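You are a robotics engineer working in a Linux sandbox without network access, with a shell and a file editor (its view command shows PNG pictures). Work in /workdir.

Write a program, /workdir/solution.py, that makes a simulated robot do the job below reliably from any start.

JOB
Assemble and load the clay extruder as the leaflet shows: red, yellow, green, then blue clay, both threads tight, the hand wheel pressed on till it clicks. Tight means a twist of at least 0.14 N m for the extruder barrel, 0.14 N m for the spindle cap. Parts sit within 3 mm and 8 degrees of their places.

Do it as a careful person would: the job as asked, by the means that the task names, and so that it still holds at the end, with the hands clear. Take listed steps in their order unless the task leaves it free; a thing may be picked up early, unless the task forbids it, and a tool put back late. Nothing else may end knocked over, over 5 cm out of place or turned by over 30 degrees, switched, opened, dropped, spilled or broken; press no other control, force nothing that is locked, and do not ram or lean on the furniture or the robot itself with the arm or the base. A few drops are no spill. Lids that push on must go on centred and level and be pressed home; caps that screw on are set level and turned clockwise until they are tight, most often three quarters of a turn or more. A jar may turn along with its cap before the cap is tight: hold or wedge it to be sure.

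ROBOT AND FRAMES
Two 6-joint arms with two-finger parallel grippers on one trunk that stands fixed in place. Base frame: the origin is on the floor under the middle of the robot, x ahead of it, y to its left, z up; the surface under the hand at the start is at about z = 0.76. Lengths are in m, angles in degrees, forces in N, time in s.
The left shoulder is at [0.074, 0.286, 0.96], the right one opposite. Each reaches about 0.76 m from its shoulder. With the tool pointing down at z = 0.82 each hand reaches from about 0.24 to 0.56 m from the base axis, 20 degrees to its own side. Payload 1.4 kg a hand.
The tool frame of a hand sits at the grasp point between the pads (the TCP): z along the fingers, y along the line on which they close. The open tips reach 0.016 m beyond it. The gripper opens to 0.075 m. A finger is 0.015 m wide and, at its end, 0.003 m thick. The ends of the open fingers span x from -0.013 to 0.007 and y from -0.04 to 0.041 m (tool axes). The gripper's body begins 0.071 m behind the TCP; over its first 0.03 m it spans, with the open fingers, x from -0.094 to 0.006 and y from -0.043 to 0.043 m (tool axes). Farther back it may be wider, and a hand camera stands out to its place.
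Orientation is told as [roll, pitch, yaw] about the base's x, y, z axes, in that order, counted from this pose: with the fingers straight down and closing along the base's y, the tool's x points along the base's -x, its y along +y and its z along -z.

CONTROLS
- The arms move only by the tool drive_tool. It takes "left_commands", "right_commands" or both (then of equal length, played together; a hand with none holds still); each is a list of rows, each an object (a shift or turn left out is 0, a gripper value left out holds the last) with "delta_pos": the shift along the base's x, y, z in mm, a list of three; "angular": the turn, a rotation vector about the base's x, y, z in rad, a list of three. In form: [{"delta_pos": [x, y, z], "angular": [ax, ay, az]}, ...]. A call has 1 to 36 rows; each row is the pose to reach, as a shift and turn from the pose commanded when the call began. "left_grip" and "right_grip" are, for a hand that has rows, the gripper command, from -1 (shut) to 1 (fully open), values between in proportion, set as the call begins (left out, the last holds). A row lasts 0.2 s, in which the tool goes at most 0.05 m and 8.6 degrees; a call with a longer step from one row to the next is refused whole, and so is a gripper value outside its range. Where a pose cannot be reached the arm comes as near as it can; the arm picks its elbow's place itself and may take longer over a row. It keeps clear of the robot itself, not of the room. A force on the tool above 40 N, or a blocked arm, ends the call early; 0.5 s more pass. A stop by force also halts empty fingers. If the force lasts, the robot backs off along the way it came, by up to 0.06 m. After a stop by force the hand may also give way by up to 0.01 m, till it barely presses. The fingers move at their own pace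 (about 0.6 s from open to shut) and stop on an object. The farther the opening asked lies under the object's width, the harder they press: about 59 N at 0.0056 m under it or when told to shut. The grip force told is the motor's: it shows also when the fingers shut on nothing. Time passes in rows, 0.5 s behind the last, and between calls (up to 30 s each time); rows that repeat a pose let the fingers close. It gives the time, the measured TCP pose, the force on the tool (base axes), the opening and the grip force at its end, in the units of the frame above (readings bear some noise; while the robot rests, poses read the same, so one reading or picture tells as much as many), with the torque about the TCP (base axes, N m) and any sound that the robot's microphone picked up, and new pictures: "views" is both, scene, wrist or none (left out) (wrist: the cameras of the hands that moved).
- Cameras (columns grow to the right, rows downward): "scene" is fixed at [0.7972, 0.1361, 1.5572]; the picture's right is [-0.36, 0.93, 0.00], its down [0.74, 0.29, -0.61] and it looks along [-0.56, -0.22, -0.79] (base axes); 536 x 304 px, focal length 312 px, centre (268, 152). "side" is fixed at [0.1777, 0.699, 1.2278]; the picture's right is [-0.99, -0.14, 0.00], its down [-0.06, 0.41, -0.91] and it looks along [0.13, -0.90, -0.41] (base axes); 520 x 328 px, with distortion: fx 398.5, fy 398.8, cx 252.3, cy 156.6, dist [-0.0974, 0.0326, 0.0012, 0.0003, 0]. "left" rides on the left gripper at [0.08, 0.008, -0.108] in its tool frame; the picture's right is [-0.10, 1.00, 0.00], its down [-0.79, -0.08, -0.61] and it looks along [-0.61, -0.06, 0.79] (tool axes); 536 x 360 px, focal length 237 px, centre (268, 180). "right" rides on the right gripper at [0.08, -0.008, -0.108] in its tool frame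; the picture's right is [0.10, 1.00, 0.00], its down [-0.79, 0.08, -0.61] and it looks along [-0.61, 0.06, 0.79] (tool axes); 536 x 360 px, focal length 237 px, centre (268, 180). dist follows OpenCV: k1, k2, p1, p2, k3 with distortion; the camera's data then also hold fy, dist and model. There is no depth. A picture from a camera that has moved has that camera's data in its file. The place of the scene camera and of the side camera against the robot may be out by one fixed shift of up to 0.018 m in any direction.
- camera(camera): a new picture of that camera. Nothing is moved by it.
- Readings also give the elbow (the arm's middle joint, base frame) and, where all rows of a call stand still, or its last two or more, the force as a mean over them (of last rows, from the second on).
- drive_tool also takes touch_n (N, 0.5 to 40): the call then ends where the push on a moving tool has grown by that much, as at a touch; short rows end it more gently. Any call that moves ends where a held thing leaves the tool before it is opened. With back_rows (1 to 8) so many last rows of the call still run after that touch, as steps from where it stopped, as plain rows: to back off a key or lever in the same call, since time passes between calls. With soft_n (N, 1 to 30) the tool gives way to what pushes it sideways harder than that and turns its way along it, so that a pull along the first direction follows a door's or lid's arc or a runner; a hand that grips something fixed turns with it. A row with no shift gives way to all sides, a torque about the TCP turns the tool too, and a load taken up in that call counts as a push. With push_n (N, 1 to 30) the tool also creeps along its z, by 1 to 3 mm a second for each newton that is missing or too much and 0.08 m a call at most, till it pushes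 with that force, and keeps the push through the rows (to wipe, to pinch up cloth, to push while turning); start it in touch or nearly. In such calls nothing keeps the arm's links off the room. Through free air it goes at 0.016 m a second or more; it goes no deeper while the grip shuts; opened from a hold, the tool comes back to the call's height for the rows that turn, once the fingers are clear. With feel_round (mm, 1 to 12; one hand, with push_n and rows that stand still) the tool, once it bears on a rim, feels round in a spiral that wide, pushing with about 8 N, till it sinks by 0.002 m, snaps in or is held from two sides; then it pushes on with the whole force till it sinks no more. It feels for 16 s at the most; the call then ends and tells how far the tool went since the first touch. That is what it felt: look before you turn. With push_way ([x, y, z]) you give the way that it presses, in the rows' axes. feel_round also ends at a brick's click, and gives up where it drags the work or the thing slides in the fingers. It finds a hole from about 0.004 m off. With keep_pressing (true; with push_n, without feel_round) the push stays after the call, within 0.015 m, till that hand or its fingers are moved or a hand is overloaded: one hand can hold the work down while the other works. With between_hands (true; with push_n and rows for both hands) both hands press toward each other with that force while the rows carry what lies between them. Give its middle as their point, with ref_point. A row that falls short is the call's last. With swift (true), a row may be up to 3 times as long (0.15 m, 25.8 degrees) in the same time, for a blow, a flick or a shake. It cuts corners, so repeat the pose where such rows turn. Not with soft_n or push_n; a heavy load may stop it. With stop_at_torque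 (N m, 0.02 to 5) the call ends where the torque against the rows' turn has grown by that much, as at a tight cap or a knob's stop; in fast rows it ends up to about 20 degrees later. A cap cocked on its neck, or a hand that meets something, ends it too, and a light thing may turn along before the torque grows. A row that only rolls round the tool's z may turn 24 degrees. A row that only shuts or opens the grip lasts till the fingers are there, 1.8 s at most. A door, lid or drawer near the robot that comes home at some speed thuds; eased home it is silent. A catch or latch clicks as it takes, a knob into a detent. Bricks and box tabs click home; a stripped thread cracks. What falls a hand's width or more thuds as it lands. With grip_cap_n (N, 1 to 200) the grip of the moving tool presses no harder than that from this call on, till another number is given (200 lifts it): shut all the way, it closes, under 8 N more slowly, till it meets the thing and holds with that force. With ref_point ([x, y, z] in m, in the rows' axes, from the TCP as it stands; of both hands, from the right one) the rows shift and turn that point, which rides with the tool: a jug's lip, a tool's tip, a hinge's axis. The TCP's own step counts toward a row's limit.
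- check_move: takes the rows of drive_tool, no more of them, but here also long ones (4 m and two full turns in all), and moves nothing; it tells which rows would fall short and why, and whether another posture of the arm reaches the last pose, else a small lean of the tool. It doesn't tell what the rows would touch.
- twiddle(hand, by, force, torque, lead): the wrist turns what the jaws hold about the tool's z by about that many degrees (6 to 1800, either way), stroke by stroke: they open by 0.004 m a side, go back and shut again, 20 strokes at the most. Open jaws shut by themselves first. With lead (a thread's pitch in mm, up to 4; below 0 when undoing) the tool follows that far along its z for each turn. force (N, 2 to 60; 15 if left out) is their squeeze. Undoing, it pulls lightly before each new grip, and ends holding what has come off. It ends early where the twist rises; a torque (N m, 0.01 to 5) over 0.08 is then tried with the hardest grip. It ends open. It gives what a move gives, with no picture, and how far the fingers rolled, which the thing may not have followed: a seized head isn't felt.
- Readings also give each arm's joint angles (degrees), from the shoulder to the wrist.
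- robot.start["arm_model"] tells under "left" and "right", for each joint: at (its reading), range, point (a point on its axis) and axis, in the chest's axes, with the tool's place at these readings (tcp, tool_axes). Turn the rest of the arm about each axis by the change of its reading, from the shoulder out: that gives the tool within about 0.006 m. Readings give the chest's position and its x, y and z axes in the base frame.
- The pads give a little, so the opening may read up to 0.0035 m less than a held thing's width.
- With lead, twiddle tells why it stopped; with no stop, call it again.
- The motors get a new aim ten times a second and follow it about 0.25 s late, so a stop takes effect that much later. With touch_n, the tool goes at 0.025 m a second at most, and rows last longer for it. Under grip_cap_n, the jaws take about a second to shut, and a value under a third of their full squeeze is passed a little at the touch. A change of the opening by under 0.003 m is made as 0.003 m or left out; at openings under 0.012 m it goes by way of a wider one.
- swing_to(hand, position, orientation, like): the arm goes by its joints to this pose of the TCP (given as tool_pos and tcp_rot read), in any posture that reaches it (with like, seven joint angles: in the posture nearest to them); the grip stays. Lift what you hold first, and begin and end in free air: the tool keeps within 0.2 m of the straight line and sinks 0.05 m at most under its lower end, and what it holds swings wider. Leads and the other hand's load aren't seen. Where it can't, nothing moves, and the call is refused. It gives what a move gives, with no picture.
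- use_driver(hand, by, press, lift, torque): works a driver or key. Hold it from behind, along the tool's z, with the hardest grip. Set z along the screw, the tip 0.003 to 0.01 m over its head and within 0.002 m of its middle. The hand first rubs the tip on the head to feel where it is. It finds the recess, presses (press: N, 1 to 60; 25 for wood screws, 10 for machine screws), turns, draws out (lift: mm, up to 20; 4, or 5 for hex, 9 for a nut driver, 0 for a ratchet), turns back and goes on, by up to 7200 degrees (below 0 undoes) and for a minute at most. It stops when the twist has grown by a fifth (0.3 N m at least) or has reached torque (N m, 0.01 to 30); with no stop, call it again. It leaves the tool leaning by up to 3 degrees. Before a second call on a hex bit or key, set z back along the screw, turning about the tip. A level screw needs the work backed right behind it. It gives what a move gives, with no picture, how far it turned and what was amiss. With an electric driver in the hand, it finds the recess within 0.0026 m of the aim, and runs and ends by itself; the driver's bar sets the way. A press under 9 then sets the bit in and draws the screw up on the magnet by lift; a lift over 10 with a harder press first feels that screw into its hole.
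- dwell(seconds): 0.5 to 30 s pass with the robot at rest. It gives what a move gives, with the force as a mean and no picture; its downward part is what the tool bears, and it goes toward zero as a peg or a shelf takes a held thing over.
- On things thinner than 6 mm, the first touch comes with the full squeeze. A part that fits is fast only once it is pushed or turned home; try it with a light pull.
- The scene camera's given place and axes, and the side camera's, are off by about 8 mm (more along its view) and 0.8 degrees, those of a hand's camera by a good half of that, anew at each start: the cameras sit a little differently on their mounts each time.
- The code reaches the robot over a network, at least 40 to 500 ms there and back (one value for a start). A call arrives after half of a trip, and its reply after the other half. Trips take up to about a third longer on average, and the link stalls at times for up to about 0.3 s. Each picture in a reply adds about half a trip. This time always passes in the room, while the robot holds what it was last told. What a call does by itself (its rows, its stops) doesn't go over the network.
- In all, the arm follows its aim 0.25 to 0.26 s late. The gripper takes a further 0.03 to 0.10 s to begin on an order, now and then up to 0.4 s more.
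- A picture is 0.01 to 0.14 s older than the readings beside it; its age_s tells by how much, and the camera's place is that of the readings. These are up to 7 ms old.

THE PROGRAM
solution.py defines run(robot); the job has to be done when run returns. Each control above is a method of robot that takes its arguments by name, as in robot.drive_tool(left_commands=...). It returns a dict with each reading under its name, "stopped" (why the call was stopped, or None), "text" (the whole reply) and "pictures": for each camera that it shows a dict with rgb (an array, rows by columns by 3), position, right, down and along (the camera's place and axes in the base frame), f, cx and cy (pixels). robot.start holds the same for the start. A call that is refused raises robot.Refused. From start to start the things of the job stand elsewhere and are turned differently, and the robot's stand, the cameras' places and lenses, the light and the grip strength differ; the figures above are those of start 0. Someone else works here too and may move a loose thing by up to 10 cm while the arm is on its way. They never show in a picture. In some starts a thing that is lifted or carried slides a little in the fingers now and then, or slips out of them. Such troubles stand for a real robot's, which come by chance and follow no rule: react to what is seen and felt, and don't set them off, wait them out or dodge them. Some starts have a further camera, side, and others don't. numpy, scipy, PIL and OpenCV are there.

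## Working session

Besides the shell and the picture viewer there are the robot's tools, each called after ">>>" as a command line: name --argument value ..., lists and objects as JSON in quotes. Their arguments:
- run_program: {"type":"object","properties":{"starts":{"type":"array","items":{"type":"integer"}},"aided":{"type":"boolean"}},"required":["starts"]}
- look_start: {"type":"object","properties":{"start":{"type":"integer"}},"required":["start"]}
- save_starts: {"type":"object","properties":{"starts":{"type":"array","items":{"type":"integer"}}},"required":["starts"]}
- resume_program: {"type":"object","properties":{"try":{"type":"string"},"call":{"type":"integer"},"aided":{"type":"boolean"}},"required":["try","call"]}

Start 0 reads:
time_s: 0.0
left_tool_pos: [0.2704, 0.0543, 0.9953]
left_tcp_rot: [-0.2, -1.5, -1.1]
left_force: [-0.4, 0.0, 0.4]
left_ft_torque: [0.01, -0.02, 0.02]
left_gripper_width: 0.0751
left_grasp_force: 0.0
left_joint angles: [44.5, 17.2, 0.0, 80.9, 80.6, 90.8, 43.4]
left_elbow: [0.13, 0.2309, 1.212]
right_tool_pos: [0.3302, -0.2184, 0.9941]
right_tcp_rot: [1.1, -0.7, 0.2]
right_force: [-0.6, -0.5, 0.5]
right_ft_torque: [-0.01, -0.03, 0.01]
right_gripper_width: 0.0751
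right_grasp_force: 0.1
right_joint angles: [14.1, 10.7, 0.0, 89.6, 78.8, 89.1, 13.9]
right_elbow: [0.1272, -0.2828, 1.219]
chest position: [0.0001, -0.0, 0.9599]
chest axes: [[1.0, -0.0002, 0.0], [0.0002, 1.0, 0.0], [0.0, 0.0, 1.0]]
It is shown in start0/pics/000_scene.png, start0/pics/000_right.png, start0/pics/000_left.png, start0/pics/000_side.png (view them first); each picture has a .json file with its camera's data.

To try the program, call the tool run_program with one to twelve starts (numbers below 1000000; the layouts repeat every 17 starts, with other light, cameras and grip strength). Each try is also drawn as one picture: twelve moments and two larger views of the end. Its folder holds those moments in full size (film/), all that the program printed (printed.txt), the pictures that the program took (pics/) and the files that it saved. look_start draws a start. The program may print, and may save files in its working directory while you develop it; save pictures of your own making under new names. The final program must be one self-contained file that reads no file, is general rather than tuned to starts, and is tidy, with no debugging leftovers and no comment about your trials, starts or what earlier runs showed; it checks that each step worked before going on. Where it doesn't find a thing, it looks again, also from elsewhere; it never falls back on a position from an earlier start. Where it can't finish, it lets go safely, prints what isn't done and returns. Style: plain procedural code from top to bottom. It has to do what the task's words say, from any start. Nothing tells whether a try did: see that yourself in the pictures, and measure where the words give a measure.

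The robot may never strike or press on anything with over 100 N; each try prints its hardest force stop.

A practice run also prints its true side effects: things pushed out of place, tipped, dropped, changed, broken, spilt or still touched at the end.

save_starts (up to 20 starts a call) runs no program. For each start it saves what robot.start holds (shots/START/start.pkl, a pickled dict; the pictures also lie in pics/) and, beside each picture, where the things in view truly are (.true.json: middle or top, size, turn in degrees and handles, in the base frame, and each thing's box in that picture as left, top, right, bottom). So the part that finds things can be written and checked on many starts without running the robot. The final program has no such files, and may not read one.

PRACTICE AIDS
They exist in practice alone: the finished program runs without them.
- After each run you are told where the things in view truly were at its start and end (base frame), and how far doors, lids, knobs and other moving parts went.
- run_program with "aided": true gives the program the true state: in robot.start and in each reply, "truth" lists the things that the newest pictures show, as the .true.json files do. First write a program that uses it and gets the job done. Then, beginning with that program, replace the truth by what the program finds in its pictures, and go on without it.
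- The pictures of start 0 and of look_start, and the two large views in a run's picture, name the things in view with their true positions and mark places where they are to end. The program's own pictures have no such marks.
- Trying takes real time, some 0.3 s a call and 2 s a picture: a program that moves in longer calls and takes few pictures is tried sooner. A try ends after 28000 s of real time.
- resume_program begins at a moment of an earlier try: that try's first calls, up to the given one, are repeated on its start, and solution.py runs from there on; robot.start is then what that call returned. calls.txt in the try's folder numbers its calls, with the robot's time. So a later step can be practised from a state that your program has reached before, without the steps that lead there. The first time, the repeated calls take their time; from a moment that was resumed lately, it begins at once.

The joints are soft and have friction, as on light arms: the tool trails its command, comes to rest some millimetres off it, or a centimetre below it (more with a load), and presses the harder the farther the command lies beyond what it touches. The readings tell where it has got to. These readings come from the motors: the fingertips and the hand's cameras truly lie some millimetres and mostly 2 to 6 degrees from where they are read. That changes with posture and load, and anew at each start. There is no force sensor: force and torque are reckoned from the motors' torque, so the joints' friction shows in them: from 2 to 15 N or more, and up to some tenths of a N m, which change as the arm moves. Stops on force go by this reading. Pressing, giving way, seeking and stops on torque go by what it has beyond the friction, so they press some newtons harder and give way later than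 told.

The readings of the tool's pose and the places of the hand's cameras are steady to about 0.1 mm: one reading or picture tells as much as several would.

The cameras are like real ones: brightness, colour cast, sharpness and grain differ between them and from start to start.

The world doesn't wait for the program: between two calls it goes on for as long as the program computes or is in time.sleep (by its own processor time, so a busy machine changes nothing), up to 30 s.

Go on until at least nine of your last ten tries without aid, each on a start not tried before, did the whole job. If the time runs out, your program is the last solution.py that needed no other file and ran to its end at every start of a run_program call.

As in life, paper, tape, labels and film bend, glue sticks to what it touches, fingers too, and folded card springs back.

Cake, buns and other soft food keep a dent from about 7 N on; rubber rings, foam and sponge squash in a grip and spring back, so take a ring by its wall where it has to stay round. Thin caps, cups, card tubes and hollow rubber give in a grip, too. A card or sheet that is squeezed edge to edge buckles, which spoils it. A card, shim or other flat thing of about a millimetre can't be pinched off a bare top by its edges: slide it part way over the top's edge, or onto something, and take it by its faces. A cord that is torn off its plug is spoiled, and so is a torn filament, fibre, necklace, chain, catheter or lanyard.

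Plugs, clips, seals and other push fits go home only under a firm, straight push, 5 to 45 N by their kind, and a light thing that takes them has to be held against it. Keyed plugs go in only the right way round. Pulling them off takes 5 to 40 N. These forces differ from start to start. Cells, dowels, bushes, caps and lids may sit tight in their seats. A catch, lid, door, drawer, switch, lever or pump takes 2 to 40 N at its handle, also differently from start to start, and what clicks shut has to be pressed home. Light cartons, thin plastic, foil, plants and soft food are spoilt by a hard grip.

```bash
cd /workdir; ls -laR . | head -50; cat start0/pics/*.json; nproc; free -g; python3 -V
```

```text
.:
total 16
drwxr-xr-x  4 agent agent 4096 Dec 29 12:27 .
drwxr-xr-x 22 root  root  4096 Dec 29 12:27 ..
drwxr-xr-x  2 agent agent 4096 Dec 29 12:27 pics
drwxr-xr-x  3 agent agent 4096 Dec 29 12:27 start0

./pics:
total 8
drwxr-xr-x 2 agent agent 4096 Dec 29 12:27 .
drwxr-xr-x 4 agent agent 4096 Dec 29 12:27 ..

./start0:
total 12
drwxr-xr-x 3 agent agent 4096 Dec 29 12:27 .
drwxr-xr-x 4 agent agent 4096 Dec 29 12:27 ..
drwxr-xr-x 2 agent agent 4096 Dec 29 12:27 pics

./start0/pics:
total 1076
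drwxr-xr-x 2 agent agent   4096 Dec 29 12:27 .
drwxr-xr-x 3 agent agent   4096 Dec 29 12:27 ..
-rw-r--r-- 1 agent agent    198 Jan  1  1970 000_left.json
-rw-r--r-- 1 agent agent 266710 Jan  1  1970 000_left.png
-rw-r--r-- 1 agent agent    197 Jan  1  1970 000_right.json
-rw-r--r-- 1 agent agent 271901 Jan  1  1970 000_right.png
-rw-r--r-- 1 agent agent    193 Jan  1  1970 000_scene.json
-rw-r--r-- 1 agent agent 274369 Jan  1  1970 000_scene.png
-rw-r--r-- 1 agent agent    274 Jan  1  1970 000_side.json
-rw-r--r-- 1 agent agent 255024 Jan  1  1970 000_side.png
{"position": [0.1879, 0.064, 1.1013], "right": [0.1151, 0.9934, -0.0015], "down": [0.7688, -0.0881, 0.6334], "along": [0.6291, -0.074, -0.7738], "f": 237.1, "cx": 268.0, "cy": 180.0, "age_s": 0.081}{"position": [0.2494, -0.228, 1.1014], "right": [-0.1018, 0.9947, 0.0184], "down": [0.7781, 0.0682, 0.6244], "along": [0.6198, 0.0779, -0.7809], "f": 237.1, "cx": 268.0, "cy": 180.0, "age_s": 0.09}{"position": [0.7972, 0.1361, 1.5572], "right": [-0.3649, 0.9311, 0.0], "down": [0.74, 0.29, -0.6068], "along": [-0.565, -0.2214, -0.7948], "f": 311.6, "cx": 268.0, "cy": 152.0, "age_s": 0.085}{"position": [0.1777, 0.699, 1.2278], "right": [-0.9897, -0.143, 0.0], "down": [-0.0589, 0.4074, -0.9113], "along": [0.1303, -0.902, -0.4117], "f": 398.5, "cx": 252.3, "cy": 156.6, "fy": 398.8, "dist": [-0.0974, 0.0326, 0.0012, 0.0003, 0], "model": "radial", "age_s": 0.074}2
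               total        used        free      shared  buff/cache   available
Mem:               3           0           3           0           0           3
Swap:              0           0           0
Python 3.13.15
```

View /workdir/start0/pics/000_scene.png

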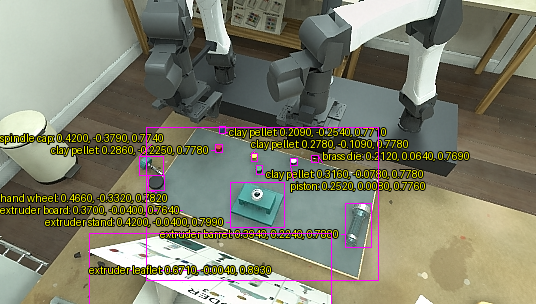

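View /workdir/start0/pics/000_right.png

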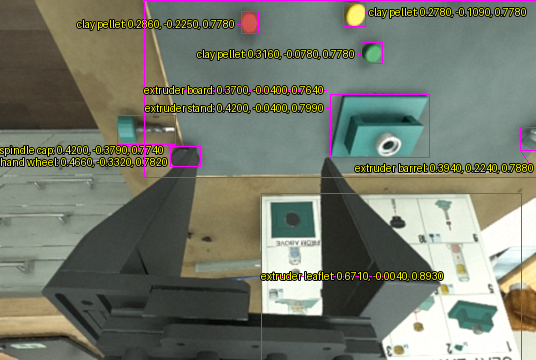

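View /workdir/start0/pics/000_left.png

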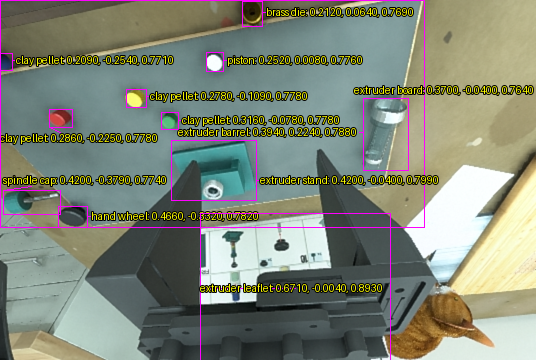

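View /workdir/start0/pics/000_side.png

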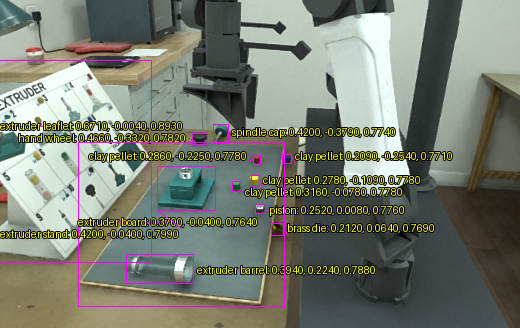

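>>> save_starts --starts '[0,1,2,3,4,5,6,7,8,9,10,11,12,13,14,15,16]'

```text
shots/0: start.pkl, pics/000_scene.true.json, pics/000_right.true.json, pics/000_left.true.json, pics/000_side.true.json
shots/1: start.pkl, pics/000_scene.true.json, pics/000_right.true.json, pics/000_left.true.json, pics/000_side.true.json
shots/2: start.pkl, pics/000_scene.true.json, pics/000_right.true.json, pics/000_left.true.json, pics/000_side.true.json
shots/3: start.pkl, pics/000_scene.true.json, pics/000_right.true.json, pics/000_left.true.json, pics/000_side.true.json
shots/4: start.pkl, pics/000_scene.true.json, pics/000_right.true.json, pics/000_left.true.json, pics/000_side.true.json
shots/5: start.pkl, pics/000_scene.true.json, pics/000_right.true.json, pics/000_left.true.json, pics/000_side.true.json
shots/6: start.pkl, pics/000_scene.true.json, pics/000_right.true.json, pics/000_left.true.json, pics/000_side.true.json
shots/7: start.pkl, pics/000_scene.true.json, pics/000_right.true.json, pics/000_left.true.json, pics/000_side.true.json
shots/8: start.pkl, pics/000_scene.true.json, pics/000_right.true.json, pics/000_left.true.json, pics/000_side.true.json
shots/9: start.pkl, pics/000_scene.true.json, pics/000_right.true.json, pics/000_left.true.json, pics/000_side.true.json
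shots/10: start.pkl, pics/000_scene.true.json, pics/000_right.true.json, pics/000_left.true.json, pics/000_side.true.json
shots/11: start.pkl, pics/000_scene.true.json, pics/000_right.true.json, pics/000_left.true.json, pics/000_side.true.json
shots/12: start.pkl, pics/000_scene.true.json, pics/000_right.true.json, pics/000_left.true.json, pics/000_side.true.json
shots/13: start.pkl, pics/000_scene.true.json, pics/000_right.true.json, pics/000_left.true.json, pics/000_side.true.json
shots/14: start.pkl, pics/000_scene.true.json, pics/000_right.true.json, pics/000_left.true.json, pics/000_side.true.json
shots/15: start.pkl, pics/000_scene.true.json, pics/000_right.true.json, pics/000_left.true.json, pics/000_side.true.json
shots/16: start.pkl, pics/000_scene.true.json, pics/000_right.true.json, pics/000_left.true.json, pics/000_side.true.json
```

>>> look_start --start 1

```text
time_s: 0.0
left_tool_pos: [0.307, 0.1269, 0.9945]
left_tcp_rot: [-0.7, -0.1, -0.9]
left_force: [-0.5, 0.2, 0.4]
left_ft_torque: [0.03, 0.02, 0.01]
left_gripper_width: 0.075
left_grasp_force: 0.1
left_joint angles: [30.6, 14.4, 0.0, 85.1, 80.2, 89.4, 29.7]
left_elbow: [0.1339, 0.257, 1.2158]
right_tool_pos: [0.3016, -0.1389, 0.9947]
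right_tcp_rot: [1.0, -0.3, 0.9]
right_force: [-0.3, 0.1, -0.3]
right_ft_torque: [0.03, 0.01, -0.02]
right_gripper_width: 0.075
right_grasp_force: 0.0
right_joint angles: [29.1, 11.7, 0.0, 88.2, 79.3, 89.2, 28.2]
right_elbow: [0.1239, -0.2639, 1.2181]
chest position: [0.0, 0.0001, 0.9601]
chest axes: [[1.0, -0.0002, 0.0], [0.0002, 1.0, 0.0], [0.0, 0.0, 1.0]]
pictures: runs/002_start1/pics/000_scene.png, runs/002_start1/pics/000_right.png, runs/002_start1/pics/000_left.png, runs/002_start1/pics/000_side.png
```

```bash
cd /workdir; ls shots/0 shots/0/pics; python3 -c "
import json,pickle
d=json.load(open('shots/0/pics/000_scene.true.json'))
print(json.dumps(d,indent=0)[:100])
for x in (d if isinstance(d,list) else d.items()): print(x)
s=pickle.load(open('shots/0/start.pkl','rb'))
for k,v in s.items():
    if k!='pictures': print(k,':',v)
print({k:{a:(b if a!='rgb' else b.shape) for a,b in v.items()} for k,v in s['pictures'].items()})
"
```

```text
shots/0:
pics
start.pkl

shots/0/pics:
000_left.json
000_left.png
000_left.true.json
000_right.json
000_right.png
000_right.true.json
000_scene.json
000_scene.png
000_scene.true.json
000_side.json
000_side.png
000_side.true.json
{
"time_s": 0.0,
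"things": [
{
"name": "brass die",
"centre": [
0.212,
0.064,
0.769
],
"size": [
0.0
('time_s', 0.0)
('things', [{'name': 'brass die', 'centre': [0.212, 0.064, 0.769], 'size': [0.022, 0.022, 0.011], 'yaw': 131.0, 'tilt': 25, 'foot_top_z': [0.758, 0.781], 'box': [311, 155, 318, 162]}, {'name': 'clay pellet', 'centre': [0.286, -0.225, 0.778], 'size': [0.019, 0.019, 0.018], 'yaw': -68.0, 'tilt': 0, 'foot_top_z': [0.769, 0.787], 'box': [215, 144, 222, 152]}, {'name': 'clay pellet', 'centre': [0.278, -0.109, 0.778], 'size': [0.019, 0.019, 0.018], 'yaw': 66.0, 'tilt': 0, 'foot_top_z': [0.769, 0.787], 'box': [251, 153, 257, 161]}, {'name': 'clay pellet', 'centre': [0.316, -0.078, 0.778], 'size': [0.019, 0.019, 0.018], 'yaw': -89.0, 'tilt': 0, 'foot_top_z': [0.769, 0.787], 'box': [256, 165, 262, 174]}, {'name': 'clay pellet', 'centre': [0.209, -0.254, 0.771], 'size': [0.019, 0.019, 0.018], 'yaw': -98.0, 'tilt': 20, 'foot_top_z': [0.759, 0.784], 'box': [219, 126, 225, 133]}, {'name': 'piston', 'centre': [0.252, 0.008, 0.776], 'size': [0.02, 0.02, 0.014], 'yaw': -12.0, 'tilt': 0, 'foot_top_z': [0.769, 0.783], 'box': [290, 158, 297, 165]}, {'name': 'extruder barrel', 'centre': [0.394, 0.224, 0.788], 'size': [0.044, 0.044, 0.108], 'yaw': -78.0, 'tilt': 95, 'foot_top_z': [0.756, 0.82], 'box': [345, 203, 371, 247]}, {'name': 'spindle cap', 'centre': [0.42, -0.379, 0.774], 'size': [0.04, 0.04, 0.072], 'yaw': 170.0, 'tilt': 107, 'foot_top_z': [0.744, 0.804], 'box': [139, 156, 163, 175]}, {'name': 'hand wheel', 'centre': [0.466, -0.332, 0.782], 'size': [0.044, 0.044, 0.026], 'yaw': -34.0, 'tilt': 0, 'foot_top_z': [0.769, 0.795], 'box': [148, 175, 164, 190]}, {'name': 'extruder board', 'centre': [0.37, -0.04, 0.764], 'size': [0.6, 0.3, 0.009], 'yaw': -90.0, 'tilt': 0, 'foot_top_z': [0.76,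 0.769], 'box': [146, 127, 378, 280]}, {'name': 'extruder stand', 'centre': [0.42, -0.04, 0.799], 'size': [0.12, 0.1, 0.06], 'yaw': -90.0, 'tilt': 0, 'foot_top_z': [0.769, 0.829], 'box': [230, 182, 284, 227]}, {'name': 'extruder leaflet', 'centre': [0.671, -0.004, 0.893], 'size': [0.42, 0.193, 0.265], 'yaw': -90.0, 'tilt': 0, 'foot_top_z': [0.76, 1.025], 'box': [89, 233, 331, 304]}])
stopped : None
text : time_s: 0.0
left_tool_pos: [0.2704, 0.0543, 0.9953]
left_tcp_rot: [-0.2, -1.5, -1.1]
left_force: [-0.4, 0.0, 0.4]
left_ft_torque: [0.01, -0.02, 0.02]
left_gripper_width: 0.0751
left_grasp_force: 0.0
left_joint angles: [44.5, 17.2, 0.0, 80.9, 80.6, 90.8, 43.4]
left_elbow: [0.13, 0.2309, 1.212]
right_tool_pos: [0.3302, -0.2184, 0.9941]
right_tcp_rot: [1.1, -0.7, 0.2]
right_force: [-0.6, -0.5, 0.5]
right_ft_torque: [-0.01, -0.03, 0.01]
right_gripper_width: 0.0751
right_grasp_force: 0.1
right_joint angles: [14.1, 10.7, 0.0, 89.6, 78.8, 89.1, 13.9]
right_elbow: [0.1272, -0.2828, 1.219]
chest position: [0.0001, -0.0, 0.9599]
chest axes: [[1.0, -0.0002, 0.0], [0.0002, 1.0, 0.0], [0.0, 0.0, 1.0]]
time_s : 0.0
left_tool_pos : [0.2704, 0.0543, 0.9953]
left_tcp_rot : [-0.2, -1.5, -1.1]
left_force : [-0.4, 0.0, 0.4]
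left_ft_torque : [0.01, -0.02, 0.02]
left_gripper_width : 0.0751
left_grasp_force : 0.0
left_joint angles : [44.5, 17.2, 0.0, 80.9, 80.6, 90.8, 43.4]
left_elbow : [0.13, 0.2309, 1.212]
right_tool_pos : [0.3302, -0.2184, 0.9941]
right_tcp_rot : [1.1, -0.7, 0.2]
right_force : [-0.6, -0.5, 0.5]
right_ft_torque : [-0.01, -0.03, 0.01]
right_gripper_width : 0.0751
right_grasp_force : 0.1
right_joint angles : [14.1, 10.7, 0.0, 89.6, 78.8, 89.1, 13.9]
right_elbow : [0.1272, -0.2828, 1.219]
chest position : [0.0001, -0.0, 0.9599]
chest axes : [[1.0, -0.0002, 0.0], [0.0002, 1.0, 0.0], [0.0, 0.0, 1.0]]
arm_model : {'left': {'at': [44.46, 17.25, 0.0, 80.9, 80.62, 90.83, 43.41], 'range': [[-148.0, 173.0], [-88.0, 118.0], [0.0, 0.0], [2.0, 175.0], [-88.0, 88.0], [2.0, 178.0], [-118.0, 118.0]], 'point': [[0.06, 0.3, -0.0409], [0.0743, 0.286, 0.0], [0.0743, 0.286, 0.0], [0.1301, 0.2311, 0.2521], [0.3093, 0.0553, 0.2768], [0.3386, 0.0266, 0.2036], [0.3114, 0.054, 0.1675]], 'axis': [[0.0, 0.0, -1.0], [0.7004, 0.7137, 0.0], [0.0, 0.0, 0.0], [0.7004, 0.7137, 0.0], [0.7004, 0.7137, 0.0], [0.7136, -0.7003, 0.0215], [-0.0255, 0.0047, 0.9997]], 'slides': [False, False, False, False, False, False, False], 'tcp': [0.2707, 0.0542, 0.0354], 'tool_axes': [[-0.9995, 0.0181, -0.0256], [0.0182, 0.9998, -0.0042], [0.0255, -0.0047, -0.9997]]}, 'right': {'at': [14.15, 10.66, 0.0, 89.58, 78.8, 89.07, 13.92], 'range': [[-148.0, 173.0], [-88.0, 118.0], [0.0, 0.0], [2.0, 175.0], [-88.0, 88.0], [2.0, 178.0], [-118.0, 118.0]], 'point': [[0.06, -0.3, -0.0409], [0.0794, -0.2951, 0.0], [0.0794, -0.2951, 0.0], [0.1267, -0.2831, 0.2594], [0.3709, -0.2216, 0.2749], [0.4104, -0.2117, 0.2016], [0.3725, -0.2206, 0.1656]], 'axis': [[0.0, 0.0, 1.0], [-0.2444, 0.9697, 0.0], [0.0, 0.0, 0.0], [-0.2444, 0.9697, 0.0], [-0.2444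, 0.9697, 0.0], [-0.9695, -0.2444, -0.0167], [0.0122, 0.0199, -0.9997]], 'slides': [False, False, False, False, False, False, False], 'tcp': [0.3301, -0.2182, 0.0341], 'tool_axes': [[-0.9999, -0.0039, -0.0123], [-0.0042, 0.9998, 0.0198], [0.0122, 0.0199, -0.9997]]}}
{'scene': {'position': array([0.7972, 0.1361, 1.5572]), 'right': array([-0.3649,  0.9311,  0.    ]), 'down': array([ 0.74  ,  0.29  , -0.6068]), 'along': array([-0.565 , -0.2214, -0.7948]), 'f': 311.6, 'cx': 268.0, 'cy': 152.0, 'age_s': 0.085, 'rgb': (304, 536, 3)}, 'right': {'position': array([ 0.2494, -0.228 ,  1.1014]), 'right': array([-0.1018,  0.9947,  0.0184]), 'down': array([0.7781, 0.0682, 0.6244]), 'along': array([ 0.6198,  0.0779, -0.7809]), 'f': 237.1, 'cx': 268.0, 'cy': 180.0, 'age_s': 0.09, 'rgb': (360, 536, 3)}, 'left': {'position': array([0.1879, 0.064 , 1.1013]), 'right': array([ 0.1151,  0.9934, -0.0015]), 'down': array([ 0.7688, -0.0881,  0.6334]), 'along': array([ 0.6291, -0.074 , -0.7738]), 'f': 237.1, 'cx': 268.0, 'cy': 180.0, 'age_s': 0.081, 'rgb': (360, 536, 3)}, 'side': {'position': array([0.1777, 0.699 , 1.2278]), 'right': array([-0.9897, -0.143 ,  0.    ]), 'down': array([-0.0589,  0.4074, -0.9113]), 'along': array([ 0.1303, -0.902 , -0.4117]), 'f': 398.5, 'cx': 252.3, 'cy': 156.6, 'fy': 398.8, 'dist': array([-0.0974,  0.0326,  0.0012,  0.0003,  0.    ]), 'model': 'radial', 'age_s': 0.074, 'rgb': (328, 520, 3)}}
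```

View /workdir/runs/002_start1/pics/000_scene.png

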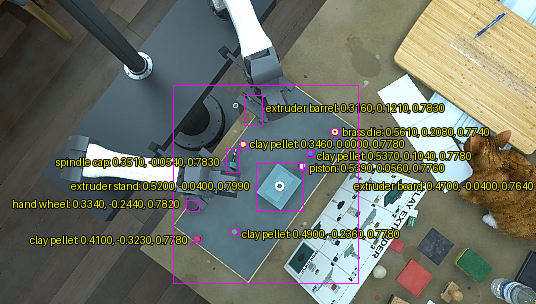

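```bash
cd /workdir; cat > /workdir/t_truth.py <<'E'
import json,pickle,glob
for s in range(17):
    T={}
    for f in sorted(glob.glob(f'shots/{s}/pics/*.true.json')):
        for t in json.load(open(f))['things']:
            T[(t['name'],tuple(t['centre']))]=t
    st=pickle.load(open(f'shots/{s}/start.pkl','rb'))
    print('---',s,list(st['pictures']),st['left_tool_pos'],st['right_tool_pos'],st['pictures']['scene']['position'])
    for k,t in sorted(T.items()):
        print('  ',t['name'],t['centre'],t['size'] if s==0 else '',t['yaw'],t['tilt'], {a:b for a,b in t.items() if a not in('name','centre','size','yaw','tilt','foot_top_z','box')} or '')
E
python3 t_truth.py
```

```text
--- 0 ['scene', 'right', 'left', 'side'] [0.2704, 0.0543, 0.9953] [0.3302, -0.2184, 0.9941] [0.7972 0.1361 1.5572]
   brass die [0.212, 0.064, 0.769] [0.022, 0.022, 0.011] 131.0 25 
   clay pellet [0.209, -0.254, 0.771] [0.019, 0.019, 0.018] -98.0 20 
   clay pellet [0.278, -0.109, 0.778] [0.019, 0.019, 0.018] 66.0 0 
   clay pellet [0.286, -0.225, 0.778] [0.019, 0.019, 0.018] -68.0 0 
   clay pellet [0.316, -0.078, 0.778] [0.019, 0.019, 0.018] -89.0 0 
   extruder barrel [0.394, 0.224, 0.788] [0.044, 0.044, 0.108] -78.0 95 
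   extruder board [0.37, -0.04, 0.764] [0.6, 0.3, 0.009] -90.0 0 
   extruder leaflet [0.671, -0.004, 0.893] [0.42, 0.193, 0.265] -90.0 0 
   extruder stand [0.42, -0.04, 0.799] [0.12, 0.1, 0.06] -90.0 0 
   hand wheel [0.466, -0.332, 0.782] [0.044, 0.044, 0.026] -34.0 0 
   piston [0.252, 0.008, 0.776] [0.02, 0.02, 0.014] -12.0 0 
   spindle cap [0.42, -0.379, 0.774] [0.04, 0.04, 0.072] 170.0 107 
--- 1 ['scene', 'right', 'left', 'side'] [0.307, 0.1269, 0.9945] [0.3016, -0.1389, 0.9947] [ 0.4976 -0.0889  2.108 ]
   brass die [0.561, 0.208, 0.774]  -126.0 0 
   clay pellet [0.346, 0.0, 0.778]  57.0 0 
   clay pellet [0.41, -0.323, 0.778]  -35.0 0 
   clay pellet [0.49, -0.236, 0.778]  160.0 0 
   clay pellet [0.537, 0.104, 0.778]  -150.0 0 
   extruder barrel [0.316, 0.121, 0.783]  153.0 89 
   extruder board [0.47, -0.04, 0.764]  -90.0 0 
   extruder stand [0.52, -0.04, 0.799]  -90.0 0 
   hand wheel [0.334, -0.244, 0.782]  -124.0 0 
   piston [0.539, 0.056, 0.776]  66.0 0 
   spindle cap [0.351, -0.054, 0.783]  116.0 107 
--- 2 ['scene', 'right', 'left', 'side'] [0.2638, 0.0766, 0.9941] [0.3309, -0.218, 0.9937] [0.6601 0.0043 1.7056]
   brass die [0.527, -0.209, 0.774]  60.0 0 
   clay pellet [0.342, 0.038, 0.778]  -41.0 0 
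   clay pellet [0.402, -0.011, 0.778]  63.0 0 
   clay pellet [0.409, -0.097, 0.778]  170.0 0 
   clay pellet [0.43, -0.06, 0.778]  75.0 0 
   extruder barrel [0.389, 0.214, 0.788]  161.0 95 
   extruder board [0.47, -0.04, 0.764]  -90.0 0 
   extruder stand [0.52, -0.04, 0.799]  -90.0 0 
   hand wheel [0.525, -0.289, 0.782]  45.0 0 
   piston [0.449, -0.132, 0.776]  -14.0 0 
   spindle cap [0.455, 0.075, 0.783]  100.0 107 
--- 3 ['scene', 'right', 'left', 'side'] [0.2501, 0.1025, 1.0212] [0.2529, -0.4726, 0.9923] [ 0.2417 -0.3757  1.7308]
   brass die [0.489, 0.265, 0.77]  169.0 37 
   clay pellet [0.37, -0.284, 0.778]  -171.0 0 
   clay pellet [0.469, -0.354, 0.769]  68.0 0 
   clay pellet [0.54, -0.236, 0.778]  28.0 0 
   clay pellet [0.548, -0.149, 0.778]  -137.0 0 
   extruder barrel [0.443, 0.17, 0.788]  -135.0 95 
   extruder board [0.47, -0.04, 0.764]  -90.0 0 
   extruder stand [0.52, -0.04, 0.799]  -90.0 0 
   hand wheel [0.411, -0.055, 0.782]  -91.0 0 
   piston [0.383, 0.042, 0.776]  131.0 0 
   spindle cap [0.552, -0.31, 0.783]  -149.0 107 
--- 4 ['scene', 'right', 'left', 'side'] [0.2896, 0.4204, 0.9931] [0.2742, -0.1891, 1.0183] [0.208  0.2694 1.7222]
   brass die [0.466, 0.02, 0.774]  -117.0 0 
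   clay pellet [0.358, 0.066, 0.77]  89.0 90 
   clay pellet [0.46, -0.027, 0.778]  -35.0 0 
   clay pellet [0.461, -0.252, 0.778]  -126.0 0 
   clay pellet [0.477, -0.137, 0.778]  -132.0 0 
   extruder barrel [0.471, 0.119, 0.788]  -65.0 95 
   extruder board [0.52, -0.04, 0.764]  -90.0 0 
   extruder stand [0.57, -0.04, 0.799]  -90.0 0 
   hand wheel [0.388, -0.256, 0.782]  115.0 0 
   piston [0.617, 0.217, 0.776]  -74.0 0 
   spindle cap [0.383, -0.072, 0.779]  161.0 116 
--- 5 ['scene', 'right', 'left', 'side'] [0.3337, 0.2129, 0.9946] [0.2603, -0.0693, 0.9953] [ 0.7292 -0.1633  1.5834]
   brass die [0.205, 0.122, 0.765]  2.0 0 
   clay pellet [0.237, -0.108, 0.778]  -19.0 0 
   clay pellet [0.246, 0.088, 0.778]  82.0 0 
   clay pellet [0.299, -0.172, 0.778]  -32.0 0 
   clay pellet [0.377, 0.118, 0.778]  -18.0 0 
   extruder barrel [0.391, 0.209, 0.788]  -81.0 95 
   extruder board [0.37, 0.01, 0.764]  -90.0 0 
   extruder leaflet [0.642, -0.006, 0.893]  -89.0 0 
   extruder stand [0.42, 0.01, 0.799]  -90.0 0 
   hand wheel [0.327, 0.036, 0.782]  -155.0 0 
   piston [0.231, 0.21, 0.776]  71.0 0 
   spindle cap [0.447, -0.233, 0.783]  42.0 107 
--- 6 ['scene', 'right', 'left', 'side'] [0.3099, 0.1311, 0.9979] [0.2703, -0.4563, 0.9909] [0.2692 0.2352 1.7908]
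   brass die [0.388, 0.283, 0.774]  81.0 0 
   clay pellet [0.359, -0.107, 0.772]  39.0 26 
   clay pellet [0.41, 0.203, 0.778]  5.0 0 
   clay pellet [0.553, -0.087, 0.778]  17.0 0 
   clay pellet [0.574, -0.227, 0.778]  1.0 0 
   extruder barrel [0.449, -0.024, 0.788]  -27.0 95 
   extruder board [0.52, 0.06, 0.764]  -90.0 0 
   extruder stand [0.57, 0.06, 0.799]  -90.0 0 
   hand wheel [0.51, -0.176, 0.782]  82.0 0 
   piston [0.53, 0.19, 0.776]  18.0 0 
   spindle cap [0.418, -0.176, 0.783]  56.0 107 
--- 7 ['scene', 'right', 'left', 'side'] [0.3075, 0.132, 0.9951] [0.287, -0.1705, 0.9933] [0.0487 0.738  1.364 ]
   brass die [0.294, -0.157, 0.774]  89.0 0 
   clay pellet [0.231, 0.074, 0.778]  -131.0 0 
   clay pellet [0.239, -0.112, 0.778]  -56.0 0 
   clay pellet [0.407, -0.246, 0.778]  -162.0 0 
   clay pellet [0.507, -0.261, 0.778]  -163.0 0 
   extruder barrel [0.343, 0.181, 0.788]  64.0 95 
   extruder board [0.37, 0.01, 0.764]  -90.0 0 
   extruder leaflet [0.655, 0.063, 0.893]  -92.0 0 
   extruder stand [0.42, 0.01, 0.799]  -90.0 0 
   hand wheel [0.262, -0.056, 0.782]  65.0 0 
   piston [0.388, 0.321, 0.77]  77.0 22 
   spindle cap [0.315, 0.028, 0.783]  -158.0 107 
--- 8 ['scene', 'right', 'left', 'side'] [0.2863, 0.1738, 0.9937] [0.3036, -0.138, 0.9945] [ 0.8235 -0.0406  1.6455]
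   brass die [0.258, -0.123, 0.774]  2.0 0 
   clay pellet [0.255, 0.191, 0.778]  79.0 0 
   clay pellet [0.323, 0.099, 0.778]  69.0 0 
   clay pellet [0.419, 0.101, 0.778]  7.0 0 
   clay pellet [0.444, -0.114, 0.778]  31.0 0 
   extruder barrel [0.475, 0.256, 0.788]  93.0 95 
   extruder board [0.37, 0.01, 0.764]  -90.0 0 
   extruder leaflet [0.667, -0.01, 0.893]  -88.0 0 
   extruder stand [0.42, 0.01, 0.799]  -90.0 0 
   hand wheel [0.311, -0.309, 0.777]  178.0 56 
   piston [0.207, 0.173, 0.767]  -97.0 0 
   spindle cap [0.506, -0.341, 0.774]  -122.0 107 
--- 9 ['scene', 'right', 'left', 'side'] [0.3054, 0.1415, 0.9944] [0.2616, -0.4679, 0.991] [ 0.1247 -0.1183  1.8275]
   brass die [0.258, 0.096, 0.765]  103.0 0 
   clay pellet [0.315, 0.082, 0.778]  132.0 0 
   clay pellet [0.4, -0.167, 0.778]  119.0 0 
   clay pellet [0.429, -0.107, 0.778]  50.0 0 
   clay pellet [0.431, -0.212, 0.778]  166.0 0 
   extruder barrel [0.305, 0.333, 0.786]  -22.0 96 
   extruder board [0.42, 0.06, 0.764]  -90.0 0 
   extruder leaflet [0.697, 0.004, 0.893]  -94.0 0 
   extruder stand [0.47, 0.06, 0.799]  -90.0 0 
   hand wheel [0.535, -0.215, 0.782]  142.0 0 
   piston [0.438, 0.338, 0.776]  -11.0 0 
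   spindle cap [0.28, -0.113, 0.78]  -160.0 112 
--- 10 ['scene', 'right', 'left', 'side'] [0.2973, 0.1592, 0.9935] [0.3107, -0.1217, 0.9945] [0.5922 0.0355 1.6876]
   brass die [0.332, -0.037, 0.774]  174.0 0 
   clay pellet [0.303, 0.038, 0.778]  2.0 0 
   clay pellet [0.335, 0.146, 0.778]  -7.0 0 
   clay pellet [0.342, 0.085, 0.778]  78.0 0 
   clay pellet [0.436, -0.088, 0.778]  75.0 0 
   extruder barrel [0.416, 0.244, 0.788]  92.0 95 
   extruder board [0.42, 0.01, 0.764]  -90.0 0 
   extruder leaflet [0.7, -0.003, 0.893]  -86.0 0 
   extruder stand [0.47, 0.01, 0.799]  -90.0 0 
   hand wheel [0.351, -0.278, 0.782]  -65.0 0 
   piston [0.362, 0.293, 0.776]  60.0 0 
   spindle cap [0.512, -0.156, 0.783]  75.0 107 
--- 11 ['scene', 'right', 'left', 'side'] [0.2615, 0.0872, 0.9942] [0.292, -0.1606, 1.0258] [ 0.8808 -0.0745  1.5398]
   brass die [0.356, -0.079, 0.774]  180.0 0 
   clay pellet [0.249, -0.243, 0.77]  90.0 90 
   clay pellet [0.321, 0.048, 0.778]  -149.0 0 
   clay pellet [0.366, -0.182, 0.778]  -94.0 0 
   clay pellet [0.395, -0.138, 0.778]  39.0 0 
   extruder barrel [0.304, 0.221, 0.787]  82.0 96 
   extruder board [0.42, -0.04, 0.764]  -90.0 0 
   extruder stand [0.47, -0.04, 0.799]  -90.0 0 
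   hand wheel [0.517, -0.298, 0.782]  71.0 0 
   piston [0.261, 0.091, 0.77]  90.0 90 
   spindle cap [0.444, -0.327, 0.777]  101.0 97 
--- 12 ['scene', 'right', 'left', 'side'] [0.274, 0.034, 0.9952] [0.3216, -0.2856, 0.9933] [0.2538 0.1587 1.7604]
   brass die [0.214, -0.177, 0.77]  159.0 30 
   burnt clay offcut [0.69, -0.376, 0.764]  -38.0 17 
   clay pellet [0.226, -0.272, 0.778]  -136.0 0 
   clay pellet [0.251, -0.027, 0.778]  151.0 0 
   clay pellet [0.277, -0.186, 0.778]  38.0 0 
   clay pellet [0.405, 0.098, 0.778]  -102.0 0 
   extruder barrel [0.328, 0.277, 0.782]  54.0 89 
   extruder board [0.37, -0.04, 0.764]  -90.0 0 
   extruder leaflet [0.658, -0.071, 0.893]  -88.0 0 
   extruder stand [0.42, -0.04, 0.799]  -90.0 0 
   hand wheel [0.401, -0.304, 0.782]  132.0 0 
   piston [0.395, 0.24, 0.776]  -86.0 0 
   spindle cap [0.379, -0.335, 0.777]  -159.0 97 
--- 13 ['scene', 'right', 'left', 'side'] [0.3091, 0.1344, 0.994] [0.2846, -0.1772, 1.0304] [0.144  0.2021 1.7394]
   brass die [0.274, 0.091, 0.774]  -26.0 0 
   clay pellet [0.258, 0.033, 0.778]  -174.0 0 
   clay pellet [0.316, -0.148, 0.778]  178.0 0 
   clay pellet [0.366, -0.12, 0.778]  12.0 0 
   clay pellet [0.478, -0.271, 0.778]  -5.0 0 
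   extruder barrel [0.338, 0.276, 0.786]  166.0 97 
   extruder board [0.37, 0.01, 0.764]  -90.0 0 
   extruder leaflet [0.654, -0.038, 0.893]  -93.0 0 
   extruder stand [0.42, 0.01, 0.799]  -90.0 0 
   hand wheel [0.317, -0.274, 0.782]  -128.0 0 
   piston [0.411, 0.258, 0.776]  -39.0 0 
   spindle cap [0.25, -0.212, 0.783]  68.0 107 
--- 14 ['scene', 'right', 'left', 'side'] [0.272, 0.0428, 0.9954] [0.3038, -0.2539, 0.9936] [ 0.6326 -0.0732  1.7163]
   brass die [0.426, -0.075, 0.774]  -118.0 0 
   clay pellet [0.344, -0.17, 0.778]  104.0 0 
   clay pellet [0.394, -0.183, 0.778]  97.0 0 
   clay pellet [0.435, -0.304, 0.778]  -86.0 0 
   clay pellet [0.531, -0.147, 0.778]  48.0 0 
   extruder barrel [0.36, 0.145, 0.788]  71.0 95 
   extruder board [0.47, -0.04, 0.764]  -90.0 0 
   extruder stand [0.52, -0.04, 0.799]  -90.0 0 
   hand wheel [0.516, -0.3, 0.782]  -56.0 0 
   piston [0.455, 0.276, 0.77]  0.0 90 
   spindle cap [0.417, 0.044, 0.783]  80.0 107 
--- 15 ['scene', 'right', 'left', 'side'] [0.2983, 0.1549, 0.9938] [0.3015, -0.1383, 0.9944] [0.6651 0.1509 1.6885]
   brass die [0.545, -0.038, 0.774]  -143.0 0 
   clay pellet [0.308, 0.106, 0.769]  -25.0 0 
   clay pellet [0.33, -0.133, 0.778]  -66.0 0 
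   clay pellet [0.41, 0.022, 0.778]  -60.0 0 
   clay pellet [0.413, -0.192, 0.778]  -101.0 0 
   extruder barrel [0.348, 0.261, 0.786]  -97.0 97 
   extruder board [0.47, 0.06, 0.764]  -90.0 0 
   extruder stand [0.52, 0.06, 0.799]  -90.0 0 
   hand wheel [0.459, -0.14, 0.782]  0.0 0 
   piston [0.31, 0.063, 0.77]  -94.0 90 
   spindle cap [0.496, 0.169, 0.783]  -100.0 107 
--- 16 ['scene', 'right', 'left', 'side'] [0.2614, 0.0753, 0.9965] [0.2875, -0.1677, 1.0201] [0.7506 0.1298 1.5672]
   brass die [0.308, 0.225, 0.774]  114.0 0 
   clay pellet [0.239, -0.098, 0.778]  5.0 0 
   clay pellet [0.284, -0.151, 0.778]  -47.0 0 
   clay pellet [0.346, -0.286, 0.778]  71.0 0 
   clay pellet [0.371, 0.063, 0.778]  45.0 0 
   extruder barrel [0.293, -0.03, 0.788]  76.0 95 
   extruder board [0.37, -0.04, 0.764]  -90.0 0 
   extruder leaflet [0.636, -0.036, 0.893]  -91.0 0 
   extruder stand [0.42, -0.04, 0.799]  -90.0 0 
   hand wheel [0.277, -0.315, 0.782]  -177.0 0 
   piston [0.236, 0.171, 0.776]  115.0 0 
   spindle cap [0.428, -0.17, 0.783]  69.0 107 
```

```bash
cd /workdir; mkdir -p v; python3 -c "
import pickle,numpy as np,cv2
for g,ss in enumerate([range(0,9),range(9,17)]):
    ims=[]
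    for s in ss:
        st=pickle.load(open(f'shots/{s}/start.pkl','rb'))
        im=np.zeros((330,560,3),np.uint8); r=st['pictures']['scene']['rgb']; im[:min(330,r.shape[0]),:min(560,r.shape[1])]=r[:330,:560]
        cv2.putText(im,str(s),(5,25),0,0.9,(255,255,0),2); ims.append(im)
        print(s,{k:(v['rgb'].shape,v['f']) for k,v in st['pictures'].items()})
    while len(ims)<9: ims.append(ims[0]*0)
    cv2.imwrite(f'v/scenes{g}.png',np.vstack([np.hstack(ims[i:i+3]) for i in (0,3,6)])[:,:,::-1])
"
```

```text
0 {'scene': ((304, 536, 3), 311.6), 'right': ((360, 536, 3), 237.1), 'left': ((360, 536, 3), 237.1), 'side': ((328, 520, 3), 398.5)}
1 {'scene': ((304, 536, 3), 417.6), 'right': ((360, 536, 3), 237.1), 'left': ((360, 536, 3), 237.1), 'side': ((328, 520, 3), 414.7)}
2 {'scene': ((304, 536, 3), 365.0), 'right': ((360, 536, 3), 237.1), 'left': ((360, 536, 3), 237.1), 'side': ((328, 520, 3), 414.7)}
3 {'scene': ((304, 536, 3), 360.6), 'right': ((360, 536, 3), 237.1), 'left': ((360, 536, 3), 237.1), 'side': ((328, 520, 3), 404.7)}
4 {'scene': ((304, 536, 3), 417.6), 'right': ((360, 536, 3), 237.1), 'left': ((360, 536, 3), 237.1), 'side': ((328, 520, 3), 406.2)}
5 {'scene': ((304, 536, 3), 319.8), 'right': ((360, 536, 3), 237.1), 'left': ((360, 536, 3), 237.1), 'side': ((328, 520, 3), 414.7)}
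6 {'scene': ((304, 536, 3), 416.3), 'right': ((360, 536, 3), 237.1), 'left': ((360, 536, 3), 237.1), 'side': ((328, 520, 3), 414.7)}
7 {'scene': ((304, 536, 3), 417.6), 'right': ((360, 536, 3), 237.1), 'left': ((360, 536, 3), 237.1), 'side': ((328, 520, 3), 363.6)}
8 {'scene': ((304, 536, 3), 386.4), 'right': ((360, 536, 3), 237.1), 'left': ((360, 536, 3), 237.1), 'side': ((328, 520, 3), 414.7)}
9 {'scene': ((304, 536, 3), 417.6), 'right': ((360, 536, 3), 237.1), 'left': ((360, 536, 3), 237.1), 'side': ((328, 520, 3), 414.7)}
10 {'scene': ((304, 536, 3), 365.3), 'right': ((360, 536, 3), 237.1), 'left': ((360, 536, 3), 237.1), 'side': ((328, 520, 3), 414.7)}
11 {'scene': ((304, 536, 3), 370.7), 'right': ((360, 536, 3), 237.1), 'left': ((360, 536, 3), 237.1), 'side': ((328, 520, 3), 414.7)}
12 {'scene': ((304, 536, 3), 340.7), 'right': ((360, 536, 3), 237.1), 'left': ((360, 536, 3), 237.1), 'side': ((328, 520, 3), 414.7)}
13 {'scene': ((304, 536, 3), 375.9), 'right': ((360, 536, 3), 237.1), 'left': ((360, 536, 3), 237.1), 'side': ((328, 520, 3), 414.7)}
14 {'scene': ((304, 536, 3), 360.2), 'right': ((360, 536, 3), 237.1), 'left': ((360, 536, 3), 237.1), 'side': ((328, 520, 3), 414.7)}
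15 {'scene': ((304, 536, 3), 332.0), 'right': ((360, 536, 3), 237.1), 'left': ((360, 536, 3), 237.1), 'side': ((328, 520, 3), 414.7)}
16 {'scene': ((304, 536, 3), 362.8), 'right': ((360, 536, 3), 237.1), 'left': ((360, 536, 3), 237.1), 'side': ((328, 520, 3), 414.7)}
```

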